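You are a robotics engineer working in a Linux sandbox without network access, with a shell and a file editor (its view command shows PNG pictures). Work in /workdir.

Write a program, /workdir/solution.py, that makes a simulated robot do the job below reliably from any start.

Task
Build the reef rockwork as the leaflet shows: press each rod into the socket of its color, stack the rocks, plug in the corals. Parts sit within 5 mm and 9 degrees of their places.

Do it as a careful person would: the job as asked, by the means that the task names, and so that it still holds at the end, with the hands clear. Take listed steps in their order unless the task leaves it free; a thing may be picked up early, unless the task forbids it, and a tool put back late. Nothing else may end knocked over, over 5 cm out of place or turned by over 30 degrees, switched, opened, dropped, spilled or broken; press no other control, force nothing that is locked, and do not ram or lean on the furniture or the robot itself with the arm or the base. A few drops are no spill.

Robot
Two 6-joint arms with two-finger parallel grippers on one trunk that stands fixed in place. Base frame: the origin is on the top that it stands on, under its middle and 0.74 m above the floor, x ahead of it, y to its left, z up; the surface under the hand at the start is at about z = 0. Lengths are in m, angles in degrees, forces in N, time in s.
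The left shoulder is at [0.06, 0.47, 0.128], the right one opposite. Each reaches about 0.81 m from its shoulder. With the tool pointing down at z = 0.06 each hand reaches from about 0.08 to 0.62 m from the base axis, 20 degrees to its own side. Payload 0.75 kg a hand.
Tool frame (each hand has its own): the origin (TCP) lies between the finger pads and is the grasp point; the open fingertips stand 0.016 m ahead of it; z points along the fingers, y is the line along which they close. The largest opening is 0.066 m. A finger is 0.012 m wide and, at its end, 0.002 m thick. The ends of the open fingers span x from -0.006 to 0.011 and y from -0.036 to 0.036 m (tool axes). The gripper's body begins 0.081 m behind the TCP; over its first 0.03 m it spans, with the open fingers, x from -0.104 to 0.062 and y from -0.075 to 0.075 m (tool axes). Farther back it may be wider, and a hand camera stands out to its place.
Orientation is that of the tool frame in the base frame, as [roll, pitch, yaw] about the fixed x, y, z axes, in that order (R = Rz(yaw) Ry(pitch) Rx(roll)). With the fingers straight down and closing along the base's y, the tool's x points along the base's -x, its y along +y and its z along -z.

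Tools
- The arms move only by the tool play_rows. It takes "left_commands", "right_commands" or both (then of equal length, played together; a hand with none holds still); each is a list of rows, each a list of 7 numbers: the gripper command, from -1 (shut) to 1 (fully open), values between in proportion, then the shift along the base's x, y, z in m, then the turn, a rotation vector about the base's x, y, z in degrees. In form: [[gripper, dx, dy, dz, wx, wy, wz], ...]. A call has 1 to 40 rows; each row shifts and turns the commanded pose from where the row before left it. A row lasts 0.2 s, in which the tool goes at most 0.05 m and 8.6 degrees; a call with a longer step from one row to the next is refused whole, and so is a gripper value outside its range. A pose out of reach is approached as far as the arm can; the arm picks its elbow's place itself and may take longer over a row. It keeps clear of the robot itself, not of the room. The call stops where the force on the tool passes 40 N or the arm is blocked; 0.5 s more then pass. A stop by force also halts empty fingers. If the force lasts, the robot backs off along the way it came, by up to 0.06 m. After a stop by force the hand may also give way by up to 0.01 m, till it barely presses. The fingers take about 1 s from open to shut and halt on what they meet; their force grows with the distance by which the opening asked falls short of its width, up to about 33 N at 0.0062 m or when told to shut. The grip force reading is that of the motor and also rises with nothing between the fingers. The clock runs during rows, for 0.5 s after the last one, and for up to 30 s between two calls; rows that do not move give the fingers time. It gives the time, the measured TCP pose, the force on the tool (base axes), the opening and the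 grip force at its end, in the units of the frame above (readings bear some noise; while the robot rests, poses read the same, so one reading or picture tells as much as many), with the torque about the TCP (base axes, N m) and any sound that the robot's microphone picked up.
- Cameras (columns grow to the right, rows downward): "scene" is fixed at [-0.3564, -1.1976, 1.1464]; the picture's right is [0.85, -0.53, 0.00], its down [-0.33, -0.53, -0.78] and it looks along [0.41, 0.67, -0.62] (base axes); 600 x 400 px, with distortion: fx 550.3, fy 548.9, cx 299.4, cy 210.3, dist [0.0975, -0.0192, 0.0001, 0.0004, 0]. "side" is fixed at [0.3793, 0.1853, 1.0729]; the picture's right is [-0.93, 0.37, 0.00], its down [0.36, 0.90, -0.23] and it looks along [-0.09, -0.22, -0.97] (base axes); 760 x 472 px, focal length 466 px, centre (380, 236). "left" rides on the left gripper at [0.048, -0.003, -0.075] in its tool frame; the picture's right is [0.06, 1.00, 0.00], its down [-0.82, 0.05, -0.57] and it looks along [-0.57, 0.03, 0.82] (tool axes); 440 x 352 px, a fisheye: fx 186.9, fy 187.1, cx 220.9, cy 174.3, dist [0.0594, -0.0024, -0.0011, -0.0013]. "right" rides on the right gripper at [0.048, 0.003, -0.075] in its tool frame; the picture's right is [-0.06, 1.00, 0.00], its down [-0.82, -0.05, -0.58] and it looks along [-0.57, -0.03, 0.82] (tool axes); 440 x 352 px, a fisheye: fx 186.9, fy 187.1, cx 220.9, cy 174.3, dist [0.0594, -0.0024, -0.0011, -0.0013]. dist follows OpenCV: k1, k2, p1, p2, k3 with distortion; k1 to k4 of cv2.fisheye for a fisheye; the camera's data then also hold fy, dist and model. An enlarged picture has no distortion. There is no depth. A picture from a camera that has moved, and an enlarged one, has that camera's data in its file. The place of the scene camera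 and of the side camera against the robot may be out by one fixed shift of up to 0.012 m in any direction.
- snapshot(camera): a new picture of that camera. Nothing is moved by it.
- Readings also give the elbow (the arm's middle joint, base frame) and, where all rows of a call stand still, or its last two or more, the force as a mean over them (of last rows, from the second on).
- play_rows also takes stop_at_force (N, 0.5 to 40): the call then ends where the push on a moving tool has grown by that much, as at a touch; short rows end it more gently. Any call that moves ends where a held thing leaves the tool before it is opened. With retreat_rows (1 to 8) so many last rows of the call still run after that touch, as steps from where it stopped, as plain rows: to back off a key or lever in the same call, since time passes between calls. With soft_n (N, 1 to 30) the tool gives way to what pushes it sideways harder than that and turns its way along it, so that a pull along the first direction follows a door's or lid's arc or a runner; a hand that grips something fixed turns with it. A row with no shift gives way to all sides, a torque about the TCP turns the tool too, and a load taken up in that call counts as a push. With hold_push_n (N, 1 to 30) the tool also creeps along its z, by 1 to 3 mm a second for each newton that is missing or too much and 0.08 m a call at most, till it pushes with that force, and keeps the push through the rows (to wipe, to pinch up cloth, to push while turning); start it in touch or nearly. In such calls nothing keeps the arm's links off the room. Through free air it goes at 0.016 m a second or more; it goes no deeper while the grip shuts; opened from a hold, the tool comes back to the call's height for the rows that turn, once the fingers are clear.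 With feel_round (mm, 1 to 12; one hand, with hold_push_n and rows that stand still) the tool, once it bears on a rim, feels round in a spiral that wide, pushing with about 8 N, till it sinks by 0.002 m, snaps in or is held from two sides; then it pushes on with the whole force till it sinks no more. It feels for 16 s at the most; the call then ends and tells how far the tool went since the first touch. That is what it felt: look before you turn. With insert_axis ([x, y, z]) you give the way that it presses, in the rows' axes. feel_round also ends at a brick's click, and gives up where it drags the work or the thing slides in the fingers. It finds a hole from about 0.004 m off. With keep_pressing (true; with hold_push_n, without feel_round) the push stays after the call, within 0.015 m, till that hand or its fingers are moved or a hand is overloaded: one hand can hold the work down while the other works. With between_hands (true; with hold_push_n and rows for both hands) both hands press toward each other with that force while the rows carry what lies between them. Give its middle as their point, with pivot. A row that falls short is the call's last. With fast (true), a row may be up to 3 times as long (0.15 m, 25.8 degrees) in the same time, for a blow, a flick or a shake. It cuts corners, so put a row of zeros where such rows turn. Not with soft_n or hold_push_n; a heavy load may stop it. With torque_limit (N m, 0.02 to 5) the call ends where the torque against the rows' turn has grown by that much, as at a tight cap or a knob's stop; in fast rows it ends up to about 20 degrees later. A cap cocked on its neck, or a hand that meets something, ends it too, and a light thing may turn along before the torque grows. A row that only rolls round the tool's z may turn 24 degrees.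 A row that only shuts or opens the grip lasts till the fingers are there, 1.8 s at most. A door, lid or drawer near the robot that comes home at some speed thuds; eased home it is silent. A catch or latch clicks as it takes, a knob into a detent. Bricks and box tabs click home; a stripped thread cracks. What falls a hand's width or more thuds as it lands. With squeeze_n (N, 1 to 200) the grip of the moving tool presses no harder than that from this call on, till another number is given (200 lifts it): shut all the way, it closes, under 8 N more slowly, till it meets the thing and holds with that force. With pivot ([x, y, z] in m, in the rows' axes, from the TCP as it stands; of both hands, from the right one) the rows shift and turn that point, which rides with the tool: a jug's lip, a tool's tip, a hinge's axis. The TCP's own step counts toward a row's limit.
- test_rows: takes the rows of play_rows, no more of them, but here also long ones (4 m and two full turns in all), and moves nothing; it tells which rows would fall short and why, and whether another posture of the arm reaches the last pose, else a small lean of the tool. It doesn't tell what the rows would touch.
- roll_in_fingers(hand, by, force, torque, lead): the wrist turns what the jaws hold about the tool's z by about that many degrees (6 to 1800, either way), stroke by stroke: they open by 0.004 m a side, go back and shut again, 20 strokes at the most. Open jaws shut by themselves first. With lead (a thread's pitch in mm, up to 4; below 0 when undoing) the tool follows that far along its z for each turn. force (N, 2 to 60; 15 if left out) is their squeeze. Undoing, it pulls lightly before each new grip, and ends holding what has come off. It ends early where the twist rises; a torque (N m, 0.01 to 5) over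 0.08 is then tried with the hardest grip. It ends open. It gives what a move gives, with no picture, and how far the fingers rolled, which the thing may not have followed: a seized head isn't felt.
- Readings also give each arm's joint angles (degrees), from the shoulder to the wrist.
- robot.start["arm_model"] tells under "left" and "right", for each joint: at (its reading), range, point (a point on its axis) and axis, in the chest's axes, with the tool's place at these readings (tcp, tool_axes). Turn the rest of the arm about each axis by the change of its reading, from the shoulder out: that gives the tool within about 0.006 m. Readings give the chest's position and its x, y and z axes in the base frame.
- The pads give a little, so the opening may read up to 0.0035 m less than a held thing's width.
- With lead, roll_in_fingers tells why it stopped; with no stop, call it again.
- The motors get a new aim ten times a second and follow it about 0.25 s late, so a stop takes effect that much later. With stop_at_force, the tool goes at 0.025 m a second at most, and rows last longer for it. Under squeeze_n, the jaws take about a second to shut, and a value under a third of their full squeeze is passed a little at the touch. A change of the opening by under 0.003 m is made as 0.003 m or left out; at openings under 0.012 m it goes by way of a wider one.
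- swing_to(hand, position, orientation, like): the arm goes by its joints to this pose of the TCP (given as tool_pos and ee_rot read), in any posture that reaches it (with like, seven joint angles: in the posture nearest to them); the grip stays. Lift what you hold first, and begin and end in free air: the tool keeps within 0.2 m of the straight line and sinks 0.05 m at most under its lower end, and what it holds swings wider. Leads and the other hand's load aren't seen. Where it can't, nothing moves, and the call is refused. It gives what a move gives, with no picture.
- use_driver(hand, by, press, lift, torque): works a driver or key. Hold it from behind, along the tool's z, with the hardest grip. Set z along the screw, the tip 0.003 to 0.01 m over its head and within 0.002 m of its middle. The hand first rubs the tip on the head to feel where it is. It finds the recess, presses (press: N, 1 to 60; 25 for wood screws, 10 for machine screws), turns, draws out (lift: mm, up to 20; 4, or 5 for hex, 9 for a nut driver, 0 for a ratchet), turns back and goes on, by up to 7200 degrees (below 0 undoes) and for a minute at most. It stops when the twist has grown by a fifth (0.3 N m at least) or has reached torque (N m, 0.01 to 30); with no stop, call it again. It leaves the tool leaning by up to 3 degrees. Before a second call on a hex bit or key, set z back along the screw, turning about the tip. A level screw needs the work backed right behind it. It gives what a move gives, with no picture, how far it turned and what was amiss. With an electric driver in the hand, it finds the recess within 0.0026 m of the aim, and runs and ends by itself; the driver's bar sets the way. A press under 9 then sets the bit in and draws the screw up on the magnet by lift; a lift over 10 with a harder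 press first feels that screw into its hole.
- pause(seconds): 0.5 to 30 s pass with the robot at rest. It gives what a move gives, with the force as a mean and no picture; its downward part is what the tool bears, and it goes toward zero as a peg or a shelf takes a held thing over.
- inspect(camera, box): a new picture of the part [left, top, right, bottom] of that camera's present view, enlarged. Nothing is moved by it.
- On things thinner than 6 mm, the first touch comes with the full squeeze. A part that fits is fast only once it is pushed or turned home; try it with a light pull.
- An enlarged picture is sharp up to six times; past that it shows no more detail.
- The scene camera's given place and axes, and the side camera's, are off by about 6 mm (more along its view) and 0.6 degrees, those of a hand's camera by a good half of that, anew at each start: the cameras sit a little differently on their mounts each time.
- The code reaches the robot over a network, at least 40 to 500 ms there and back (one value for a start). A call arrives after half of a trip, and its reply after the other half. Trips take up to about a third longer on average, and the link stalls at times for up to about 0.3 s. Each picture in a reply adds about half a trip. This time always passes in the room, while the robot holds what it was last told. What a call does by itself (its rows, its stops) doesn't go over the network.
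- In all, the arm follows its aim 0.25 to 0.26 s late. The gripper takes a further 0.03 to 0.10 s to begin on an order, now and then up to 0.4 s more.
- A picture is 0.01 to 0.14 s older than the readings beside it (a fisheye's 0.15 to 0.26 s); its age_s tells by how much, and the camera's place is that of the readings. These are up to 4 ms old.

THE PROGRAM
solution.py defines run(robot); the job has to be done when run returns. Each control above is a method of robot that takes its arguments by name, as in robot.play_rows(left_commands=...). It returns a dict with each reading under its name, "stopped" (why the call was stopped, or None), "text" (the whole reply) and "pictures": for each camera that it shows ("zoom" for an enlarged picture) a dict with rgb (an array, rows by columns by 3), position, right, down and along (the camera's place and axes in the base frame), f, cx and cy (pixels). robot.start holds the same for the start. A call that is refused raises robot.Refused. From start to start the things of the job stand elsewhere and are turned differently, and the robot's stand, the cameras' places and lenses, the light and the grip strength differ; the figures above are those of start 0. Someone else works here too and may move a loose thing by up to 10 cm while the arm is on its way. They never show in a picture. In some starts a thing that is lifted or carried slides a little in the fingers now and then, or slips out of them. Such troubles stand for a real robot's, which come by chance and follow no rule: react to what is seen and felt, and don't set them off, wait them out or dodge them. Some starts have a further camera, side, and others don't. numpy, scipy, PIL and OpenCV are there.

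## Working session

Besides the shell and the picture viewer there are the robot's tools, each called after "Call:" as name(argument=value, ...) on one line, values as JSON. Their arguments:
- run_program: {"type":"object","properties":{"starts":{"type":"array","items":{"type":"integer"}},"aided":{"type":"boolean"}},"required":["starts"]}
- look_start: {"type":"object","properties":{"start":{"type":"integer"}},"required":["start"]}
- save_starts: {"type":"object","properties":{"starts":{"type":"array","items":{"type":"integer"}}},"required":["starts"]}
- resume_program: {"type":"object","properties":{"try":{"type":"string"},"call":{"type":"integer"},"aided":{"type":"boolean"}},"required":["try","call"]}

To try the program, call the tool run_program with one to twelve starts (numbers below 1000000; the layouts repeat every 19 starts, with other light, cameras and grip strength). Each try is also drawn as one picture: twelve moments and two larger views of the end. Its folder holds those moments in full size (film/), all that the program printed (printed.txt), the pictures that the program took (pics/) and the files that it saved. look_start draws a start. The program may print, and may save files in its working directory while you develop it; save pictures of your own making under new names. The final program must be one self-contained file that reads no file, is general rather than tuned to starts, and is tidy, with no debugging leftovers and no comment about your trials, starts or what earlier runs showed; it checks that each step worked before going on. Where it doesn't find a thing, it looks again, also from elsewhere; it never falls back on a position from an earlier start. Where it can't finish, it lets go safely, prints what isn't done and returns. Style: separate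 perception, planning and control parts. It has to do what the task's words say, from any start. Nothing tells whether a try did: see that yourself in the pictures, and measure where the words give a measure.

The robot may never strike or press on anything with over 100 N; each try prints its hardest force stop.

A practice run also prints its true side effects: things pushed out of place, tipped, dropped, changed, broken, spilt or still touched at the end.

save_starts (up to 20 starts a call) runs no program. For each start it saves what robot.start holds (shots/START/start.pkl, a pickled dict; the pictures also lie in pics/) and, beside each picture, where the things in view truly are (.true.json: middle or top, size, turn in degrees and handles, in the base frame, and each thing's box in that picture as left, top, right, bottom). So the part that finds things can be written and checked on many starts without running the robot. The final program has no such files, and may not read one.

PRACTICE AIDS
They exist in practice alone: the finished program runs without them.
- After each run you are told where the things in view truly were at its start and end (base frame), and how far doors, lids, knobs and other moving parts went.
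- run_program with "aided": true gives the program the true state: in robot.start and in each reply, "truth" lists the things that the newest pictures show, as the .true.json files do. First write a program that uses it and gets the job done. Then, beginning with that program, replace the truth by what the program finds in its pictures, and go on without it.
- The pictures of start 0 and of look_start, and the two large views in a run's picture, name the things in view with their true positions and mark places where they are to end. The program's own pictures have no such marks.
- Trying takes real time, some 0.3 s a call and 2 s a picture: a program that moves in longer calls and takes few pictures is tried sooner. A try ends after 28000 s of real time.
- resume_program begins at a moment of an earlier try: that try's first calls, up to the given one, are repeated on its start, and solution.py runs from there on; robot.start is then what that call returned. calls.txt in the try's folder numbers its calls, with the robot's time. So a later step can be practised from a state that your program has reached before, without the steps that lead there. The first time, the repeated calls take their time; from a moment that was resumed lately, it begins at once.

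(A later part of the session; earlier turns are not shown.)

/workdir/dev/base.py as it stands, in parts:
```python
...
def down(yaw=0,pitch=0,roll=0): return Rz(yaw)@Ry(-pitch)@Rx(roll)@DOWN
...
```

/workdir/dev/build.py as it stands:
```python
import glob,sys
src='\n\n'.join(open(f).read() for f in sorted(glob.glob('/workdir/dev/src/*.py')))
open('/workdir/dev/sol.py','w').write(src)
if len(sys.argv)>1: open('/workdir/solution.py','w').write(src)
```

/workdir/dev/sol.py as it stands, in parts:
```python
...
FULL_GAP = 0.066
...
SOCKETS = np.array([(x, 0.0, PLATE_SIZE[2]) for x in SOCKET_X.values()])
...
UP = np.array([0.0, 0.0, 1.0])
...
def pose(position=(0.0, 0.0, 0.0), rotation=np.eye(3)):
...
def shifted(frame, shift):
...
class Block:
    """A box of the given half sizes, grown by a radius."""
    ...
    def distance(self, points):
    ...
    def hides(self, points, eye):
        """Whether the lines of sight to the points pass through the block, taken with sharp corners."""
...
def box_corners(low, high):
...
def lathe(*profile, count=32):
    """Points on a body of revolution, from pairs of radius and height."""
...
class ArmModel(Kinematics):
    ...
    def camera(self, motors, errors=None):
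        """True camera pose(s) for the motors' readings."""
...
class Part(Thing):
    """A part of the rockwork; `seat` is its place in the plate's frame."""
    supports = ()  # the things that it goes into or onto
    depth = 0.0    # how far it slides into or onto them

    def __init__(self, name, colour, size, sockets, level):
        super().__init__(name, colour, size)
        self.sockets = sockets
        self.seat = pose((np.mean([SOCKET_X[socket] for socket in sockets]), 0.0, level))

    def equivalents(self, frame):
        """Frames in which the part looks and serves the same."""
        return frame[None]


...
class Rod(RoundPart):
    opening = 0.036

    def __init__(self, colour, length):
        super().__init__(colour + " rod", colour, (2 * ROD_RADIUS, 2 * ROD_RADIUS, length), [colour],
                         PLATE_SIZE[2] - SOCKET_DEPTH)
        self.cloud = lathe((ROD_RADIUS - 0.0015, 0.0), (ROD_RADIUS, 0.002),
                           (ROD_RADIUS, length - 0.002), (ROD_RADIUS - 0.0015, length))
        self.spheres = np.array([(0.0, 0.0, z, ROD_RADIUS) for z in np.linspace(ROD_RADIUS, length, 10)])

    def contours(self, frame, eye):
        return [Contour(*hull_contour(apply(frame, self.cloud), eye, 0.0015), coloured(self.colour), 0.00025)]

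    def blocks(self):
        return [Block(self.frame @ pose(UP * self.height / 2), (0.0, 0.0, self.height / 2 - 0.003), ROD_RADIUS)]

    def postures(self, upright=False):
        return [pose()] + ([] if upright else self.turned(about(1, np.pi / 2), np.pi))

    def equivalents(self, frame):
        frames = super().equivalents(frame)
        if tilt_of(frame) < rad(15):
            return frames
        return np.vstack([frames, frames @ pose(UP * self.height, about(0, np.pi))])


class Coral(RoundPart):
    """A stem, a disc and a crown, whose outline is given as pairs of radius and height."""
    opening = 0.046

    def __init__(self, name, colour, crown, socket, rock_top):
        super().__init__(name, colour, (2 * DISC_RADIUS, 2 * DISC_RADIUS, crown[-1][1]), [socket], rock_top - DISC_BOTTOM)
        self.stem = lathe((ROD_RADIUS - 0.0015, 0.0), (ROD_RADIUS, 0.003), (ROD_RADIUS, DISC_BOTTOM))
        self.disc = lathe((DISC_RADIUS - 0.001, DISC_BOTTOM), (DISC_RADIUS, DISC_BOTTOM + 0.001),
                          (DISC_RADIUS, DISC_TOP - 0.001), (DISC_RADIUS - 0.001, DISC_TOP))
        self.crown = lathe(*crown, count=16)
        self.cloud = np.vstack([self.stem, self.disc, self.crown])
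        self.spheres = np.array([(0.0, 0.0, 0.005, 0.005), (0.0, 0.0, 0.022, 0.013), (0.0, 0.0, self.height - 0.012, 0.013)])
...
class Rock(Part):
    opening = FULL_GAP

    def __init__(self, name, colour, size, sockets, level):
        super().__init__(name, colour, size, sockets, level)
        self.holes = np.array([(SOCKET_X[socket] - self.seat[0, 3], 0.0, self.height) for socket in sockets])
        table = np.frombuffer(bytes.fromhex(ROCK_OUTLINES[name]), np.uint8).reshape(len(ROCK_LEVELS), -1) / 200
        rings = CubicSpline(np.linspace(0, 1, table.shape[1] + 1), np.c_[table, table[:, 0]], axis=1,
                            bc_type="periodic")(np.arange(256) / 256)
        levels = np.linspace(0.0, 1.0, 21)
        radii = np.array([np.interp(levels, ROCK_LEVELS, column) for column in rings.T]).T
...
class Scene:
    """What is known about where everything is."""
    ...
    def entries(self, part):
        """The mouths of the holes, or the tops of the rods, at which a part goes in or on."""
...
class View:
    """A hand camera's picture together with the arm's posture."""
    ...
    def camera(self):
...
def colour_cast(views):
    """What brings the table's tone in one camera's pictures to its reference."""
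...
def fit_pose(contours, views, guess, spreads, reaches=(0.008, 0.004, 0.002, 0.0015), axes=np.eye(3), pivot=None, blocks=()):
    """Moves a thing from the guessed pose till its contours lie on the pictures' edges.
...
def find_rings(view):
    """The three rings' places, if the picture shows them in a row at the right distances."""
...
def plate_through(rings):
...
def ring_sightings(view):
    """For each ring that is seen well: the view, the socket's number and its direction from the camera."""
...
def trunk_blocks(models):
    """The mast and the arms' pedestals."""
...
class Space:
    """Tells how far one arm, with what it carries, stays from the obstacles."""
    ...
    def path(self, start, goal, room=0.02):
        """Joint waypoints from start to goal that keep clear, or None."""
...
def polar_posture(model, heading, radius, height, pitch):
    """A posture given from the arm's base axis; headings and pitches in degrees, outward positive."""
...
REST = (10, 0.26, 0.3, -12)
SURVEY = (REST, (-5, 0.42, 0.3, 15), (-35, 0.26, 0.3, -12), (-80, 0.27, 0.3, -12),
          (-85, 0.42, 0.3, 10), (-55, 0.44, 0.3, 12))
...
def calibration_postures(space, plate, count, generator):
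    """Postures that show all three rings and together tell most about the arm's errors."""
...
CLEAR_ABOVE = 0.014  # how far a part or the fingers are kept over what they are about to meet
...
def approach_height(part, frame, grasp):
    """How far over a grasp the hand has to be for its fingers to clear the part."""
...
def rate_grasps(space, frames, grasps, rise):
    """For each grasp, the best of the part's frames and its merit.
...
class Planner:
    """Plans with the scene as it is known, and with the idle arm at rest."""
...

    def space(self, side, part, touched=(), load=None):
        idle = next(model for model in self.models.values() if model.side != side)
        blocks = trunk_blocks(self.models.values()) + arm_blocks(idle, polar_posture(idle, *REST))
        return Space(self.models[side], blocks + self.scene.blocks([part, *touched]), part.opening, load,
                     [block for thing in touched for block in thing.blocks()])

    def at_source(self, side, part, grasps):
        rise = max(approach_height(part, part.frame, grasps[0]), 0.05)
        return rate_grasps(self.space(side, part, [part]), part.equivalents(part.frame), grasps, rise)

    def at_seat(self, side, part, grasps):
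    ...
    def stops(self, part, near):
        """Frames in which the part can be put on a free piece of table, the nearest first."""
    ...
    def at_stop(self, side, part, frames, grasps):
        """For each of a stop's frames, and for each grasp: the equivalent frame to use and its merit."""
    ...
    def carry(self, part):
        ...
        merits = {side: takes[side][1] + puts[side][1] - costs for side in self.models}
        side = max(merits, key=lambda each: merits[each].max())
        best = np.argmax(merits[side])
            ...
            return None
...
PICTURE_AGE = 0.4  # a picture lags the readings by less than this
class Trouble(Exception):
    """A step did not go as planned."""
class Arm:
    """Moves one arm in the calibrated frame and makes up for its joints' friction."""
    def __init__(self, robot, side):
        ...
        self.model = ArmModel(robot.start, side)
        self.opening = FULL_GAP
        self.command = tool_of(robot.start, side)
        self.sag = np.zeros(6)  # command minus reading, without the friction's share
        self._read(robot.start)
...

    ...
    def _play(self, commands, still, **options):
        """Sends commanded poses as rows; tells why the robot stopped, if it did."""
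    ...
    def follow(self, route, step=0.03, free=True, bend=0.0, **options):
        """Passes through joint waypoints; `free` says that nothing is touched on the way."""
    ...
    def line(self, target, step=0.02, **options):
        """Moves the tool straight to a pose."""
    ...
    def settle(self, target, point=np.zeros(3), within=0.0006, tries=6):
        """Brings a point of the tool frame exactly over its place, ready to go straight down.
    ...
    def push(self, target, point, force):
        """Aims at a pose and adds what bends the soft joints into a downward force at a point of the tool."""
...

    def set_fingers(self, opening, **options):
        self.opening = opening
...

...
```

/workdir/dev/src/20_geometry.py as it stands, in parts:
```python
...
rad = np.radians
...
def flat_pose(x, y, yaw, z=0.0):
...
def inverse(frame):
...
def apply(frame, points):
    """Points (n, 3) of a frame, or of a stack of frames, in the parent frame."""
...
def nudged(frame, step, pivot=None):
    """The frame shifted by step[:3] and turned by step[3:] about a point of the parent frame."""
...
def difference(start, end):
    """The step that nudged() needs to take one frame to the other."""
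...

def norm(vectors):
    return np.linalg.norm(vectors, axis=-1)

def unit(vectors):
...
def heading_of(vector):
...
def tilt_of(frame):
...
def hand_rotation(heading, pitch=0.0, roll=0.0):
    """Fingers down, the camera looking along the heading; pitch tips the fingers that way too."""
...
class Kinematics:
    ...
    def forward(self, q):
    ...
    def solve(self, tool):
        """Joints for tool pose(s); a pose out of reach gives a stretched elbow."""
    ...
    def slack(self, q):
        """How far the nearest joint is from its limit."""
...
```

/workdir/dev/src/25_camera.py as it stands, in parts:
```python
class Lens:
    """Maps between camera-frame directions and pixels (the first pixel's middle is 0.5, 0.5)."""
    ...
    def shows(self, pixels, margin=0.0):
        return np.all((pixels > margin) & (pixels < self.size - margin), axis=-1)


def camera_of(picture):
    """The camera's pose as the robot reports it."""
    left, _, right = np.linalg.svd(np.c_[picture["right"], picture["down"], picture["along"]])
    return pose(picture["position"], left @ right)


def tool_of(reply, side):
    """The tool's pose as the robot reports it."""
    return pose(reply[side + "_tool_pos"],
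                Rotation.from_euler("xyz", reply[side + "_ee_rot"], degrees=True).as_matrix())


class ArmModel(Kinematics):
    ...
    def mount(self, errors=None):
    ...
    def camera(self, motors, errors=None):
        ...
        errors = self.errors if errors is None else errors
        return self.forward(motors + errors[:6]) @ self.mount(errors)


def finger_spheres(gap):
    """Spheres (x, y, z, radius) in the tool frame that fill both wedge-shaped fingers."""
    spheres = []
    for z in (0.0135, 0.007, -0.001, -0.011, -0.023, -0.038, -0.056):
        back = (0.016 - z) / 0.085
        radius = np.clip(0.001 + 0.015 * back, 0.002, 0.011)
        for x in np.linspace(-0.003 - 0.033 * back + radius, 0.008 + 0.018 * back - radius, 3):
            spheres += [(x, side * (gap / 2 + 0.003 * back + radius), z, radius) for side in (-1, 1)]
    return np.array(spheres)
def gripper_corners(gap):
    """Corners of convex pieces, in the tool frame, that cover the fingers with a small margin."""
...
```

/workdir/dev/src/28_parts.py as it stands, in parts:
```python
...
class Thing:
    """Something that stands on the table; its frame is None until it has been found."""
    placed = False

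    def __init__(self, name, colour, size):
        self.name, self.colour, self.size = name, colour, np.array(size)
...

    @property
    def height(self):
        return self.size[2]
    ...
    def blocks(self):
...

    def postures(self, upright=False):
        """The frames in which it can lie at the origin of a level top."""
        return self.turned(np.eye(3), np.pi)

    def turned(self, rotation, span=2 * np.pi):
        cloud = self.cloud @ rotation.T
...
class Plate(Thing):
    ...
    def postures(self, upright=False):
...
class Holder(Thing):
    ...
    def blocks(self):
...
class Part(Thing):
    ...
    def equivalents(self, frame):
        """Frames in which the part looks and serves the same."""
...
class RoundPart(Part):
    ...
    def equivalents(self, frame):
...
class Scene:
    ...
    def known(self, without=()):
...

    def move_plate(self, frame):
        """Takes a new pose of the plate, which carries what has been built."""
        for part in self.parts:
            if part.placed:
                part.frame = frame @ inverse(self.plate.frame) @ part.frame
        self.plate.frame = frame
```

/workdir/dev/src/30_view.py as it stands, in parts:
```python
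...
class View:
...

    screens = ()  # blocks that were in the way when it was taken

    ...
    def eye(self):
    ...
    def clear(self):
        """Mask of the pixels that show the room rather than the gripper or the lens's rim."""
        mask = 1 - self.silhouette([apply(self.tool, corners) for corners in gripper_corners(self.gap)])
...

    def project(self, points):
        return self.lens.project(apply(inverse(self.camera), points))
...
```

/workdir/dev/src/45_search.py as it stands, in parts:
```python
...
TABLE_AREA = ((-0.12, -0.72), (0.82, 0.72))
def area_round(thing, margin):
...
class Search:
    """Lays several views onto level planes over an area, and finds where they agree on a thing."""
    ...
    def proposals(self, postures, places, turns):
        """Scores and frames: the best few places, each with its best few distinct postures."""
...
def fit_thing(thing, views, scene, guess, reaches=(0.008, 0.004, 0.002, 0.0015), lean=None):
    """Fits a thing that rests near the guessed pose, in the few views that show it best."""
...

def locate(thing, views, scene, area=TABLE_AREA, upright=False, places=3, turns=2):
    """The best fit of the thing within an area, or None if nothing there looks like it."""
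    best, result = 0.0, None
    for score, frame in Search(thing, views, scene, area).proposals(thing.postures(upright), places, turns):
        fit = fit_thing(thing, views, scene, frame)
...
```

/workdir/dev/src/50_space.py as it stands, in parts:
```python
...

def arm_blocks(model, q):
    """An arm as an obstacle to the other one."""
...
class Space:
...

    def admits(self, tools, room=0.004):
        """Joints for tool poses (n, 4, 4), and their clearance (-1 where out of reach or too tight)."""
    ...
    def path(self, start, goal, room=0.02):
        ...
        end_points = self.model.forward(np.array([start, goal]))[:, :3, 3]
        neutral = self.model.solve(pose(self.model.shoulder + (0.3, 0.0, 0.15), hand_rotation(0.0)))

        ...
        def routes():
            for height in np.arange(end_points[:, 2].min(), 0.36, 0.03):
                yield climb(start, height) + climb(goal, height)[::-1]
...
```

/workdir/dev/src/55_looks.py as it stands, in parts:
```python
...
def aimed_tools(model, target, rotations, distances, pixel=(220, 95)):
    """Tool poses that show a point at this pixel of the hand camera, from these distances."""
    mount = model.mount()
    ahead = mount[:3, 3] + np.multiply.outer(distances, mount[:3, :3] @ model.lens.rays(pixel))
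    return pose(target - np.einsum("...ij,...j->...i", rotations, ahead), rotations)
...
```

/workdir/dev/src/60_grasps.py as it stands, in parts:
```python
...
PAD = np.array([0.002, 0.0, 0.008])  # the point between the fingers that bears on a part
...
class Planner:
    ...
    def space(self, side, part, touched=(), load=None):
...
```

View /workdir/dev/m.png

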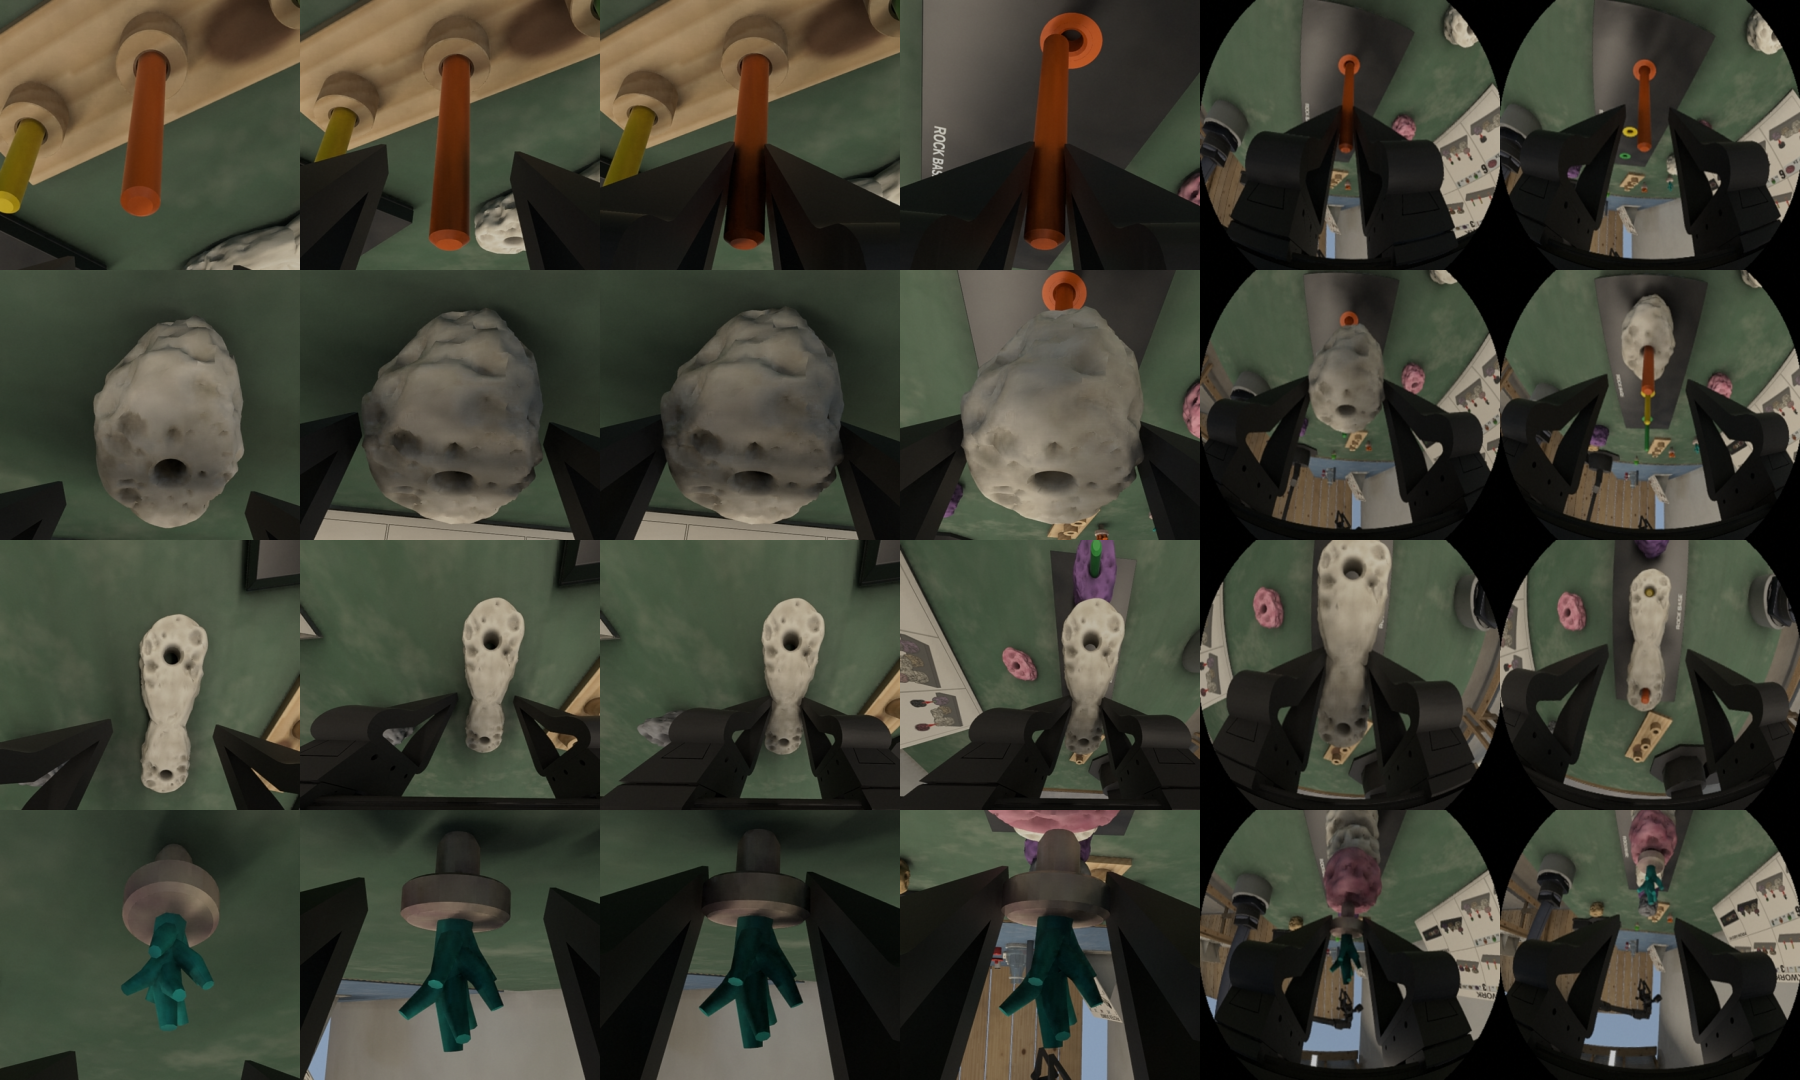

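```bash
cd /workdir/dev/src; python3 - <<'E'
import re
def sub(f,a,b,n=1):
    s=open(f).read(); assert a in s,(f,a); open(f,'w').write(s.replace(a,b) if n==0 else s.replace(a,b,n))
# --- lens silhouettes and the gripper mask
sub('25_camera.py','''        return np.all((pixels > margin) & (pixels < self.size - margin), axis=-1)
''','''        return np.all((pixels > margin) & (pixels < self.size - margin), axis=-1)

    def silhouette(self, clouds):
        """Mask of the pixels that convex bodies cover, given as points in the camera's frame."""
        mask = np.zeros(self.size[::-1], np.uint8)
        shares = np.linspace(0.0, 1.0, 7)[:, None, None, None]
        for cloud in clouds:
            if len(cloud) <= 8:  # the lens bends long edges
                cloud = (cloud[:, None] * shares + cloud[None] * (1 - shares)).reshape(-1, 3)
            cloud = cloud[unit(cloud)[:, 2] > 0.05]
            if len(cloud):
                cv2.fillConvexPoly(mask, cv2.convexHull(np.clip(self.project(cloud), -2e4, 2e4).astype(np.int32)), 1)
        return mask
''')
sub('25_camera.py','''        return self.forward(motors + errors[:6]) @ self.mount(errors)
''','''        return self.forward(motors + errors[:6]) @ self.mount(errors)

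    def clear_pixels(self, lens, gap, load=None):
        """Mask of the pixels that show the room rather than the gripper, its load or the lens's rim."""
        bodies = gripper_corners(gap) + ([] if load is None else [load])
        mask = 1 - lens.silhouette([apply(inverse(self.mount()), body) for body in bodies])
        if lens.fisheye:
            rows, columns = np.indices(mask.shape)
            mask[(np.hypot(columns - lens.centre[0], rows - lens.centre[1]) > 208) | (rows > 315)] = 0
        return mask
''')
s=open('30_view.py').read()
a=s.index('    screens = ()'); b=s.index('    @property\n    def camera')
s=s[:a]+'''    screens, load = (), None

    def __init__(self, picture, model, gap, screens=(), load=None):
        """The screens are blocks that were in the way; the load is a cloud of points in the tool frame."""
        self.rgb, self.lens, self.model = picture["rgb"], Lens(picture), model
        self.gap, self.screens, self.load = gap, screens, load
        self.motors = model.solve(camera_of(picture) @ inverse(model.given_mount))

'''+s[b:]
a=s.index('        """Mask of the pixels that show the room'); b=s.index('    def project(self, points):')
s=s[:a]+'''        return self.model.clear_pixels(self.lens, self.gap, self.load)

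    def silhouette(self, clouds):
        return self.lens.silhouette([apply(inverse(self.camera), cloud) for cloud in clouds])

'''+s[b:]
open('30_view.py','w').write(s)
sub('45_search.py','''def locate(thing, views, scene, area=TABLE_AREA, upright=False, places=3, turns=2):
    """The best fit of the thing within an area, or None if nothing there looks like it."""
    best, result = 0.0, None
    for score, frame in Search(thing, views, scene, area).proposals(thing.postures(upright), places, turns):''','''def locate(thing, views, scene, area=TABLE_AREA, places=3, turns=2):
    """The best fit of the thing within an area, or None if nothing there looks like it."""
    best, result = 0.0, None
    for score, frame in Search(thing, views, scene, area).proposals(thing.postures(), places, turns):''')
sub('28_parts.py','''    def postures(self, upright=False):
        return self.turned(np.eye(3))
''','''    def postures(self, upright=False):
        if self.frame is None:
            return self.turned(np.eye(3))
        return [flat_pose(0.0, 0.0, heading_of(self.frame[:3, 0]) + rad(turned)) for turned in range(-40, 41, 4)]
''')
E
cat > 47_track.py <<'E'
# =============================================================================
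# Perception: keeping the scene up to date
# =============================================================================

WELL_SEEN = 0.25  # the share of a contour from which on a fit tells whether the thing is there
MOVED_BY = 0.13   # how far a loose thing may have been moved


def convincing(fit, thing):
    return fit is not None and fit.seen > 0.1 and fit.agreement > thing.least_agreement


def track(thing, views, scene):
    """Fits a known thing anew, or finds where it has been moved; tells whether the views show it."""
    fit = fit_thing(thing, views, scene, thing.frame)
    if not convincing(fit, thing) and fit.seen > WELL_SEEN:
        fit = locate(thing, views, scene, area_round(thing, MOVED_BY))
    if convincing(fit, thing):
        scene.move(thing, fit.frame)
    return convincing(fit, thing)


def track_neighbours(point, views, scene, without=()):
    for thing in scene.known([scene.leaflet, *without]):
        if not thing.placed and min(block.distance(point) for block in thing.blocks()) < 0.16:
            track(thing, views, scene)


def fit_built(part, views, scene, guess):
    """Fits a part that is on its supports, or nearly."""
    lean = 0.02 if isinstance(part, Rod) else 0.03
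    spreads = (0.003, 0.003, 0.002, lean, lean, 0.1)
    hiding = scene.blocks([part, *(rod for rod in part.supports if isinstance(rod, Rod))])
    return fit_pose(part.contours, views, guess, spreads, pivot=guess[:3, 3], blocks=hiding)


def fit_held(part, view, held):
    """Fits a part in the fingers, which was last at `held` in the tool frame and may have slid since."""
    def attempt(step, spreads, reaches):
        return fit_pose(part.contours, [view], view.tool @ nudged(held, step, PAD), spreads, reaches,
                        axes=view.tool[:3, :3], pivot=apply(view.tool, PAD))

    firm = attempt(np.zeros(6), (0.0012, 0.0015, 0.0012, 0.02, 0.02, 0.02), (0.004, 0.002, 0.0015))
    pitches = (0.0,) if convincing(firm, part) else (0.0, -0.25, 0.25, -0.5, 0.5)
    loose = min((attempt(np.r_[0, 0, 0, 0, pitch, 0], (0.006, 0.002, 0.006, 0.04, 0.2, 0.04), (0.01, 0.005, 0.002, 0.0015))
                 for pitch in pitches), key=lambda fit: fit.misfit)
    return loose if loose.misfit < 0.8 * firm.misfit else firm
E
cat >> 55_looks.py <<'E'


def viewpoints(space, points, hiding, clear_pixels, near, generator, above=0.0, count=2):
    """Postures close to `near` that show the points from different sides.

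    The fingers and their load stay over the height `above`; the blocks in `hiding` may be in the way.
    """
    model, middle, tries = space.model, points.mean(axis=0), 2500
    tool = model.forward(near)
    turns = generator.normal(0.0, 1.0, (tries, 3)) * generator.uniform(0.2, 1.0, (tries, 1))
    rotations = hand_rotation(heading_of(tool[:3, 1]) - np.pi / 2 + 1.5 * turns[:, 0],
                              np.clip(0.2 + 0.6 * turns[:, 1], -0.5, 0.8), 0.2 * turns[:, 2])
    distances = generator.uniform(0.12, 0.27, tries)
    tools = aimed_tools(model, middle, rotations, distances, generator.uniform((70, 35), (370, 200), (tries, 2)))
    q, clear = space.admits(tools, room=0.022)
    usable = (clear > 0) & (model.slack(q) > rad(3)) & (space.lowest(q) > above)
    q, distances, cameras = q[usable], distances[usable], tools[usable] @ model.mount()
    eyes = cameras[:, :3, 3]
    pixels = model.lens.project(apply(inverse(cameras), points))
    shown = cv2.erode(clear_pixels, None, iterations=6, borderValue=0)[
        tuple(np.clip(pixels, 0, model.lens.size - 1).astype(int).T[::-1])].T > 0
    for block in hiding:
        shown &= ~block.hides(np.tile(points, (len(q), 1)), np.repeat(eyes, len(points), axis=0)).reshape(shown.shape)
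    rays = unit(eyes - middle)
    merit = (6 * shown.mean(axis=1) - 8 * distances - 2 * np.abs(np.arcsin(rays[:, 2]) - rad(55))
             - np.abs(q - near) @ (1.0, 0.5, 0.5, 0.5, 0.5, 0.4))
    chosen = []
    for _ in range(count if len(q) else 0):
        chosen.append(np.argmax(merit))
        merit = merit - 4 * np.clip(1 - norm(rays - rays[chosen[-1]]) / 0.7, 0.0, 1.0)
    return q[chosen[::-1]]
E
python3 - <<'E'
def sub(f,a,b,n=1):
    s=open(f).read(); assert a in s,(f,a); open(f,'w').write(s.replace(a,b) if n==0 else s.replace(a,b,n))
sub('55_looks.py','''    ahead = mount[:3, 3] + np.multiply.outer(distances, mount[:3, :3] @ model.lens.rays(pixel))''','''    ahead = mount[:3, 3] + distances[:, None] * (model.lens.rays(pixel) @ mount[:3, :3].T)''')
sub('50_space.py','''    def admits(self''','''    def lowest(self, q):
        """The height of the lowest point of the fingers and their load."""
        near = np.vstack([self.tips, self.load])
        return (apply(self.model.forward(q), near[:, :3])[..., 2] - near[:, 3]).min(axis=-1)

    def admits(self''')
sub('50_space.py','''            for height in np.arange(end_points[:, 2].min(), 0.36, 0.03):''','''            for height in np.arange(least, 0.36, 0.03):''')
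sub('50_space.py','''        neutral = ''','''        least = end_points[:, 2].min()
        if norm(np.diff(end_points[:, :2], axis=0)) > 0.06:
            least = max(least, LOOSE_TOP + (end_points[:, 2] - self.lowest(np.array([start, goal]))).max())
        neutral = ''')
sub('50_space.py','''def arm_blocks''','''LOOSE_TOP = 0.07  # longer ways stay over this height, in case a loose part has been moved into them


def arm_blocks''')
sub('28_parts.py','''    placed = False
''','''    placed = False
    least_agreement = 0.4  # of a fit that is to be believed
''')
sub('28_parts.py','''    def move_plate(self, frame):
        """Takes a new pose of the plate, which carries what has been built."""
        for part in self.parts:
            if part.placed:
                part.frame = frame @ inverse(self.plate.frame) @ part.frame
        self.plate.frame = frame''','''    def top(self):
        """The height of what has been built."""
        return max([self.plate.height] + [part.frame[2, 3] + part.height for part in self.parts if part.placed])

    def offset(self, part):
        """How far a part is from its goal: sideways, upward, and by what angle."""
        goal = self.goal(part)
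        frame = nearest(part.equivalents(part.frame), goal)
        step = difference(goal, frame)
        return norm(step[:2]), step[2], tilt_of(frame) if isinstance(part, RoundPart) else norm(step[3:])

    def engaged(self, part):
        """Whether a part has entered its hole or been threaded on its rods."""
        sideways, upward, _ = self.offset(part)
        return sideways < 0.006 and -0.006 < upward < part.depth - 0.003 and tilt_of(part.frame) < rad(15)

    def seated(self, part):
        sideways, upward, angle = self.offset(part)
        return sideways < 0.004 and abs(upward) < 0.002 and angle < rad(5)

    def move(self, thing, frame):
        """Takes a new pose of a thing; the plate carries what has been built."""
        for part in self.parts:
            if thing is self.plate and part.placed:
                part.frame = frame @ inverse(thing.frame) @ part.frame
        thing.frame = frame''')
sub('20_geometry.py','''def norm(vectors):''','''def nearest(frames, frame):
    """The one of several frames that is turned most like the given one."""
    return frames[np.argmax(np.einsum("nij,ij->n", frames[:, :3, :3], frame[:3, :3]))]


def norm(vectors):''')
E
sed -n '/def carry/,$p' 60_grasps.py | head -5; grep -n "def push" -A30 70_arm.py | head -5
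```

```text
    def carry(self, part):
        """The next carry that brings a part to its seat or to where it can be taken anew, or None."""
        grasps, costs = grasps_of(part)
        takes = {side: self.at_source(side, part, grasps) for side in self.models}
        puts = {side: self.at_seat(side, part, grasps) for side in self.models}
122:    def push(self, target, point, force):
123-        """Aims at a pose and adds what bends the soft joints into a downward force at a point of the tool."""
124-        q = self.model.solve(target)
125-        wrench = np.r_[-force * UP, np.cross(target[:3, :3] @ point, -force * UP)]
126-        return self.follow([q], step=0.008, free=False, bend=self.model.jacobian(q).T @ wrench / STIFFNESS)
```

```bash
cd /workdir/dev/src; python3 - <<'E'
def sub(f,a,b,n=1):
    s=open(f).read(); assert a in s,(f,a); open(f,'w').write(s.replace(a,b) if n==0 else s.replace(a,b,n))
s=open('70_arm.py').read()
a=s.index('    def set_fingers')
s=s[:a]+'''    def set_fingers(self, opening):
        """Opens or shuts the fingers and waits for them."""
        travel, self.opening = abs(opening - self.gap), opening
        if travel > 0.002:
            self._play([self.command], 1 + int(travel / 0.015))

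    def picture(self, points=None, margin=10.0):
        """The hand camera's whole picture, or an enlarged one of the region that holds the points."""
        time.sleep(PICTURE_AGE)
        if points is None:
            return self.robot.snapshot(camera=self.side)["pictures"][self.side]
        lens = self.model.lens
        pixels = np.clip(lens.project(apply(inverse(self.model.camera(self.motors)), points)), 0, lens.size)
        half = np.clip(np.ptp(pixels, axis=0).max() / 2 + margin, 30, 150)
        middle = np.clip((pixels.min(axis=0) + pixels.max(axis=0)) / 2, half, lens.size - half)
        box = [int(value) for value in np.r_[middle - half, middle + half]]
        return self.robot.inspect(camera=self.side, box=box)["pictures"]["zoom"]
'''
open('70_arm.py','w').write(s)
sub('70_arm.py','''        self.opening = FULL_GAP
''','''        self.opening = FULL_GAP
        self.load, self.held = None, None  # the part in the fingers, and its pose in the tool frame
''')
sub('60_grasps.py','''    def carry(self, part):
        """The next carry that brings a part to its seat or to where it can be taken anew, or None."""''','''    def carry(self, part, rather=None):
        """The next carry that brings a part to its seat or to where it can be taken anew, or None."""''')
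sub('60_grasps.py','''merits[each].max())''','''merits[each].max() + (each == rather))''')
sub('60_grasps.py','''        return rate_grasps(self.space(side, part, [part]), part.equivalents(part.frame), grasps, rise)''','''        touched = [part, *part.supports] if part.placed and isinstance(part, Coral) else [part]
        return rate_grasps(self.space(side, part, touched), part.equivalents(part.frame), grasps, rise)''')
sub('60_grasps.py','''    def space(self, side, part, touched=(), load=None):''','''    def space(self, side, part, touched=()):''')
sub('60_grasps.py','''part.opening, load,
''','''part.opening, None,
''')
E
cat > 75_crew.py <<'E'
# =============================================================================
# Control: both arms in the scene, and their looks
# =============================================================================

UNSURVEYED = [Block(pose((0.3, 0.0, 0.0)), (1.0, 1.0, 0.115)), Block(pose((0.75, 0.0, 0.0)), (0.3, 1.0, 0.24))]


class Crew:
    """Moves the arms through free space, one at a time, and takes pictures with them."""

    def __init__(self, robot, scene):
        self.scene = scene
        self.arms = {side: Arm(robot, side) for side in ("left", "right")}
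        self.models = [arm.model for arm in self.arms.values()]
        self.unknown = UNSURVEYED
        self.generator = np.random.default_rng(0)

    def other(self, arm):
        return next(each for each in self.arms.values() if each is not arm)

    def robot_blocks(self, arm):
        return trunk_blocks(self.models) + arm_blocks(self.other(arm).model, self.other(arm).joints)

    def space(self, arm, touched=()):
        load = None if arm.load is None else np.c_[apply(arm.held, arm.load.spheres[:, :3]), arm.load.spheres[:, 3]]
        return Space(arm.model, self.robot_blocks(arm) + self.unknown + self.scene.blocks(touched),
                     max(arm.gap, arm.opening), load, [block for thing in touched for block in thing.blocks()])

    def travel(self, arm, goal):
        route = self.space(arm).path(arm.joints, goal)
        if route is None:
            raise Trouble(f"the {arm.side} arm has no free way")
        arm.follow(route[1:])

    def rest(self, arm):
        posture = polar_posture(arm.model, *REST)
        if np.abs(arm.joints - posture).max() > rad(8):
            self.travel(arm, posture)

    def take_turn(self, side):
        """Gives the table to one arm."""
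        self.rest(self.other(self.arms[side]))
        return self.arms[side]

    def look(self, arm, points=None, margin=10.0):
        load = None if arm.load is None else apply(arm.held, arm.load.cloud)
        return View(arm.picture(points, margin), arm.model, arm.gap, self.robot_blocks(arm), load)

    def look_at_load(self, arm):
        return View(arm.picture(apply(arm.tool @ arm.held, arm.load.cloud), 25), arm.model, arm.gap)

    def look_round(self, arm, points, subject, near=None, above=0.0, margin=None, count=2):
        """Views of points on the subject's things from different sides; enlarged ones if a margin is given."""
        load = None if arm.load is None else apply(arm.held, arm.load.cloud)
        postures = viewpoints(self.space(arm), points, self.scene.blocks(subject) + self.robot_blocks(arm),
                              arm.model.clear_pixels(arm.model.lens, arm.gap, load),
                              arm.joints if near is None else near, self.generator, above, count)
        if not len(postures):
            raise Trouble(f"the {arm.side} arm cannot get a view of the {subject[0].name}")
        views = []
        for posture in postures:
            self.travel(arm, posture)
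            views.append(self.look(arm) if margin is None else self.look(arm, points, margin))
        return views

    def survey(self, vary=0.0):
        """Views of the whole table from high above; `vary` takes them from other places."""
        views = []
        for side in self.arms:
            arm = self.take_turn(side)
            for stand in SURVEY:
                posture = polar_posture(arm.model, *(stand + vary * self.generator.uniform(-1, 1, 4) * (15, 0.04, 0, 8)))
                if arm.model.slack(posture) > 0 and self.space(arm).path(arm.joints, posture) is not None:
                    self.travel(arm, posture)
                    views.append(self.look(arm))
        return views

    def sight_rings(self, arm, plate):
        """Sightings of the plate's rings from many postures, and where this arm last saw the plate."""
        sightings = []
        for posture in calibration_postures(self.space(arm), plate, 10, self.generator):
            self.travel(arm, posture)
            found = ring_sightings(self.look(arm, apply(plate, SOCKETS), 28))
            rings = None if found else find_rings(self.look(arm))
            if rings is not None:
                plate = plate_through(rings)
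                found = ring_sightings(self.look(arm, rings, 20))
            sightings += found
        return sightings, plate

    def prepare(self):
        """Calibrates both arms against the plate and finds where everything is."""
        for arm in self.arms.values():
            arm.set_fingers(FULL_GAP)
            self.rest(arm)
        for attempt in range(4):
            views = self.survey(vary=min(attempt, 1))
            if self.calibrate(views):
                break
        else:
            raise Trouble("the plate's rings were not seen well enough")
        for attempt in range(3):
            self.find_missing(views)
            if attempt == 2 or len(self.scene.known()) == len(self.scene.things):
                break
            views = views + self.survey(vary=1.0)
        self.unknown = UNSURVEYED[1:] if self.scene.leaflet.frame is None else []

    def calibrate(self, views):
        for model in self.models:
            model.cast = colour_cast([view for view in views if view.model is model])
        seen = [(view.model, rings) for view in views for rings in [find_rings(view)] if rings is not None]
        for _ in range(2 if seen else 0):
            sightings = []
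            for side in self.arms:
                arm = self.take_turn(side)
                own = [rings for model, rings in seen if model is arm.model] or [seen[-1][1]]
                found, plate = self.sight_rings(arm, plate_through(np.median(own, axis=0)))
                sightings.append(found)
            if min(map(len, sightings)) >= 15:
                plate, misses = calibrate(self.models, sum(sightings, []), plate)
                for arm in self.arms.values():
                    arm.aimed = arm.tool
                if np.percentile(misses, 90) < 0.0015:
                    self.scene.plate.frame = plate
                    return True
            seen = [(None, apply(plate, SOCKETS))]
        return False

    def find_missing(self, views):
        for thing in self.scene.things:
            if thing.frame is None and all(thing is not arm.load for arm in self.arms.values()):
                fit = locate(thing, views, self.scene)
                if fit is not None and fit.agreement > 0.5 * thing.least_agreement:
                    thing.frame = fit.frame
E
cat > 80_job.py <<'E'
# =============================================================================
# Control: the job
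# =============================================================================

ENTRY_FORCE, SEATING_FORCE = 8.0, 28.0
ATTEMPTS = 10


class Builder:
    """Puts in the parts one after the other, and checks each with the hand cameras."""

    def __init__(self, robot):
        self.robot = robot
        self.scene = Scene()
        self.crew = Crew(robot, self.scene)
        self.planner = Planner(self.scene, self.crew.models)

    def build(self):
        self.crew.prepare()
        for part in self.scene.parts:
            self.install(part)

    def install(self, part):
        for _ in range(ATTEMPTS):
            try:
                carry = self.plan(part)
                if carry is None:
                    return
                arm = self.crew.take_turn(carry.side)
                if part.placed:
                    self.reseat(arm, part, carry)
                else:
                    self.pick(arm, part, carry)
                    self.deliver(arm, carry)
                if carry.final and self.check(arm, part):
                    return
            except (Trouble, self.robot.Refused) as trouble:
                print(f"{part.name}: {trouble}")
                self.recover()
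        raise Trouble(f"the {part.name} could not be put in")

    def plan(self, part):
        """Takes a close look at a part and plans its next carry; None if it is in its place."""
        if part.frame is None:
            self.crew.find_missing(self.crew.survey(vary=1.0))
        if part.frame is None:
            raise Trouble("not found")
        carry = self.planner.carry(part)
        if carry is None:
            arm, near = self.crew.take_turn("left" if part.frame[1, 3] > 0 else "right"), None
        else:
            arm = self.crew.take_turn(carry.side)
            near = arm.model.solve(shifted(carry.source @ carry.grasp, 0.08 * UP))
        arm.set_fingers(FULL_GAP)
        views = self.crew.look_round(arm, outline_points(part), [part], near, above=LOOSE_TOP + 0.01)
        if not track(part, views, self.scene):
            part.frame, part.placed = None, False
            raise Trouble("it is not where it was")
        track_neighbours(part.middle, views, self.scene, [part])
        part.placed = self.scene.engaged(part)
        if self.scene.seated(part):
            return None
        carry = self.planner.carry(part, arm.side)
        if carry is None:
            raise Trouble("no arm can take it")
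        return carry

    def grasp(self, arm, part, carry):
        """Closes the fingers on a part, after a last look from straight above it."""
        rise = approach_height(part, carry.source, carry.grasp)
        arm.set_fingers(part.opening)
        self.crew.travel(arm, arm.model.solve(shifted(carry.source @ carry.grasp, rise * UP)))
        view = self.crew.look(arm, apply(carry.source, part.cloud), 15)
        fit = fit_close(part, view, self.scene, carry.source)
        if not convincing(fit, part):
            raise Trouble("it has moved")
        part.frame = nearest(part.equivalents(fit.frame), carry.source)
        tool = part.frame @ carry.grasp
        arm.settle(shifted(tool, rise * UP), PAD, within=0.0009)
        arm.line(tool, step=0.01, free=False)
        miss = apply(arm.tool, PAD) - apply(tool, PAD)
        if norm(miss) > 0.005:
            raise Trouble("the fingers met something")
        if abs(miss[2]) > 0.001:
            arm.line(shifted(tool, -miss[2] * UP), free=False)
        arm.set_fingers(0.0)
        if not part.grip[0] < arm.gap < part.grip[1]:
            raise Trouble("the fingers missed it")
        arm.load, arm.held = part, inverse(arm.tool) @ part.frame
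        arm.held[1, 3] = inverse(carry.grasp)[1, 3]
        part.frame, part.placed = None, False
        return rise

    def pick(self, arm, part, carry):
        rise = self.grasp(arm, part, carry)
        self.lift(arm, max(rise, 0.045))
        self.measure_load(arm)

    def lift(self, arm, height):
        """Goes straight up, as far as the arm can."""
        for share in (1.0, 0.75, 0.5, 0.25):
            target = shifted(arm.aimed, share * height * UP)
            if arm.model.slack(arm.model.solve(target)) > -rad(2.5):
                return arm.line(target, step=0.012, free=False)

    def measure_load(self, arm):
        if arm.gap < arm.load.grip[0]:
            raise Trouble("it slipped out of the fingers")
        view = self.crew.look_at_load(arm)
        arm.held = inverse(view.tool) @ fit_held(arm.load, view, arm.held).frame

    def deliver(self, arm, carry):
        part = arm.load
        for attempt in range(4 if carry.final else 0):
            self.sight_supports(arm, self.hover_pose(arm, carry))
            self.crew.travel(arm, arm.model.solve(self.hover_pose(arm, carry)))
            self.measure_load(arm)
            goal = self.seat_pose(arm, carry)
            arm.settle(shifted(goal @ inverse(arm.held), (part.depth + 0.004) * UP), arm.held[:3, 3])
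            if self.insert(arm, goal):
                return self.release(arm, goal, placed=True)
            print(f"{part.name}: it does not go in")
            self.lift(arm, 0.02)
        if carry.final:
            raise Trouble("it did not go in")
        self.set_down(arm, carry.target)

    def seat_pose(self, arm, carry):
        """The held part's goal, turned as planned if the part's turn is free."""
        goals = arm.load.equivalents(self.scene.goal(arm.load))
        goal = nearest(goals, carry.target)
        if arm.model.slack(arm.model.solve(goal @ inverse(arm.held))) < 0:
            goals, merit = self.planner.at_seat(arm.side, arm.load, inverse(arm.held)[None])
            if not np.isfinite(merit[0]):
                raise Trouble("its place is out of reach with this grip")
            goal = carry.target = goals[0]
        return goal

    def hover_pose(self, arm, carry):
        return shifted(self.seat_pose(arm, carry) @ inverse(arm.held), (arm.load.depth + CLEAR_ABOVE) * UP)

    def sight_supports(self, arm, hover):
        """Measures what the held part is to go into or onto; follows the plate if that has been moved."""
        scene, part, near = self.scene, arm.load, arm.model.solve(hover)
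        for _ in range(3):
            points = np.vstack([entry + lathe((0.013, 0.0), (0.005, -0.012), count=4) for entry in scene.entries(part)])
            views = self.crew.look_round(arm, points, part.supports, near, above=scene.top() + 0.012, margin=16)
            if fit_supports(part, views, scene):
                return
            print(f"{part.name}: looking for the plate")
            views = self.crew.look_round(arm, outline_points(scene.plate), [scene.plate], near, above=scene.top() + 0.05)
            track(scene.plate, views, scene)
        raise Trouble("its place was not found")

    def insert(self, arm, goal):
        """Lowers the held part to its goal, pressing harder where it sticks; False if it does not enter."""
        part, tip, target = arm.load, arm.held[:3, 3], goal @ inverse(arm.held)
        force, height = 0.0, apply(arm.tool, tip)[2] - goal[2, 3]
        while height > -0.003:
            entering = height > part.depth - 0.005
            if force > (ENTRY_FORCE if entering or isinstance(part, Rock) else SEATING_FORCE):
                break
            lead = 0.004 if entering or force or height < 0.016 else 0.012
            stopped = arm.push(shifted(target, (height - lead) * UP), tip, force)
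            before, height = height, apply(arm.tool, tip)[2] - goal[2, 3]
            if stopped:
                break
            if before - height < 0.0008:
                force += 4.0
            elif before - height > 0.003:
                force = max(force - 4.0, 0.0)
        arm.push(arm.tool, tip, 0.0)
        if arm.gap < part.grip[0]:
            raise Trouble("it slipped out of the fingers")
        return height < part.depth - 0.005

    def set_down(self, arm, frame):
        """Puts the held part on the table."""
        self.crew.travel(arm, arm.model.solve(shifted(frame @ inverse(arm.held), 0.05 * UP)))
        self.measure_load(arm)
        tip, target = arm.held[:3, 3], frame @ inverse(arm.held)
        arm.line(shifted(target, 0.012 * UP), step=0.012)
        height = apply(arm.tool, tip)[2] - frame[2, 3]
        for _ in range(15):
            arm.push(shifted(target, (height - 0.004) * UP), tip, 1.0)
            before, height = height, apply(arm.tool, tip)[2] - frame[2, 3]
            if before - height < 0.0008:
                break
        arm.push(arm.tool, tip, 0.0)
        self.release(arm, arm.tool @ arm.held, placed=False)

    def release(self, arm, frame, placed):
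        part, arm.load = arm.load, None
        part.frame, part.placed = frame, placed
        arm.set_fingers(part.opening)
        self.lift(arm, approach_height(part, frame, inverse(arm.held)) + 0.01)

    def check(self, arm, part):
        """Looks whether a part that has just been put in sits in its place."""
        points = outline_points(part)
        views = [self.crew.look(arm, points, 20)] + self.crew.look_round(arm, points, [part], margin=20, count=1)
        fit = fit_built(part, views, self.scene, part.frame)
        if convincing(fit, part):
            part.frame = fit.frame
        return convincing(fit, part) and self.scene.seated(part)

    def reseat(self, arm, part, carry):
        """Takes a part that is in or on its supports again, and brings it home."""
        self.grasp(arm, part, carry)
        goal = self.seat_pose(arm, carry)
        if isinstance(part, Rock):
            height = apply(arm.tool, arm.held[:3, 3])[2] - goal[2, 3]
            arm.line(shifted(goal @ inverse(arm.held), (height + 0.004) * UP), free=False)
        self.insert(arm, goal)
        self.release(arm, goal, placed=True)

    def recover(self):
        """Leaves both hands empty and clear of the work."""
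        for arm in self.crew.arms.values():
            if arm.load is not None and arm.gap < arm.load.grip[0]:
                arm.load = None
            if arm.load is None and arm.opening == 0.0:
                arm.set_fingers(0.046)
            arm.aimed = arm.tool
            if arm.tool[2, 3] < 0.2:
                self.lift(arm, 0.05)
            if arm.load is not None:
                self.set_down(arm, self.planner.nearest_stop(arm.side, arm.load, inverse(arm.held), arm.tool[:3, 3]))


def run(robot):
    builder = Builder(robot)
    try:
        builder.build()
    except (Trouble, robot.Refused) as trouble:
        print(f"Stopped: {trouble}")
    for arm in builder.crew.arms.values():
        builder.crew.rest(arm)
E
cat >> 47_track.py <<'E'


def fit_close(part, view, scene, guess):
    """Refines the pose of a part that is about to be grasped."""
    lean = 0.03 if tilt_of(guess) > rad(10) else 0.012
    return fit_pose(part.contours, [view], guess, (0.004, 0.004, 0.002, lean, lean, 0.05), (0.006, 0.003, 0.002, 0.0015),
                    pivot=apply(guess, UP * part.height / 2), blocks=scene.blocks([part]))


def fit_supports(part, views, scene):
    """Refines the poses of what a part goes into or onto; tells whether the views show them."""
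    for support in part.supports:
        if support is scene.plate:
            socket = scene.entries(part)[0]
            fit = fit_pose(support.contours, views, support.frame, (0.004, 0.004, 0.001, 0.0, 0.0, 0.02),
                           pivot=socket, blocks=scene.blocks([support]))
        else:
            fit = fit_built(support, views, scene, support.frame)
        if not convincing(fit, support):
            return False
        scene.move(support, fit.frame)
    return True


def outline_points(thing):
    """The corners of the box round a thing."""
    return apply(thing.frame, box_corners(thing.size * (-0.45, -0.45, 0.05), thing.size * (0.45, 0.45, 1.0)))
E
cat >> 60_grasps.py <<'E'

    def nearest_stop(self, side, part, grasp, near):
        """A frame on the table in which a part that is held with this grasp can be put down."""
        for frames in itertools.islice(self.stops(part, near), 200):
            targets, merits = self.at_stop(side, part, frames, grasp[None])
            if np.isfinite(np.max(merits)):
                return targets[np.argmax(merits)][0]
        return None
E
python3 - <<'E'
def sub(f,a,b,n=1):
    s=open(f).read(); assert a in s,(f,a); open(f,'w').write(s.replace(a,b) if n==0 else s.replace(a,b,n))
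sub('28_parts.py','''    opening = 0.036
''','''    opening, grip = 0.036, (0.004, 0.014)
''')
sub('28_parts.py','''    opening = 0.046
''','''    opening, grip = 0.046, (0.017, 0.03)
''')
sub('28_parts.py','''    opening = FULL_GAP
''','''    opening, grip = FULL_GAP, (0.018, 0.063)
''')
sub('28_parts.py','''    depth = 0.0    # how far it slides into or onto them
''','''    depth = 0.0    # how far it slides into or onto them
    opening, grip = FULL_GAP, (0.0, FULL_GAP)  # the fingers' gap to come near it, and when they hold it
''')
E
cd ..; python3 build.py; python3 -c "import sol"; grep -n "def run" -B2 -A12 sol.py | head -30
```

```text
2100-
2101-
2102:def run(robot):
2103-    builder = Builder(robot)
2104-    try:
2105-        builder.build()
2106-    except (Trouble, robot.Refused) as trouble:
2107-        print(f"Stopped: {trouble}")
2108-    for arm in builder.crew.arms.values():
2109-        builder.crew.rest(arm)
```

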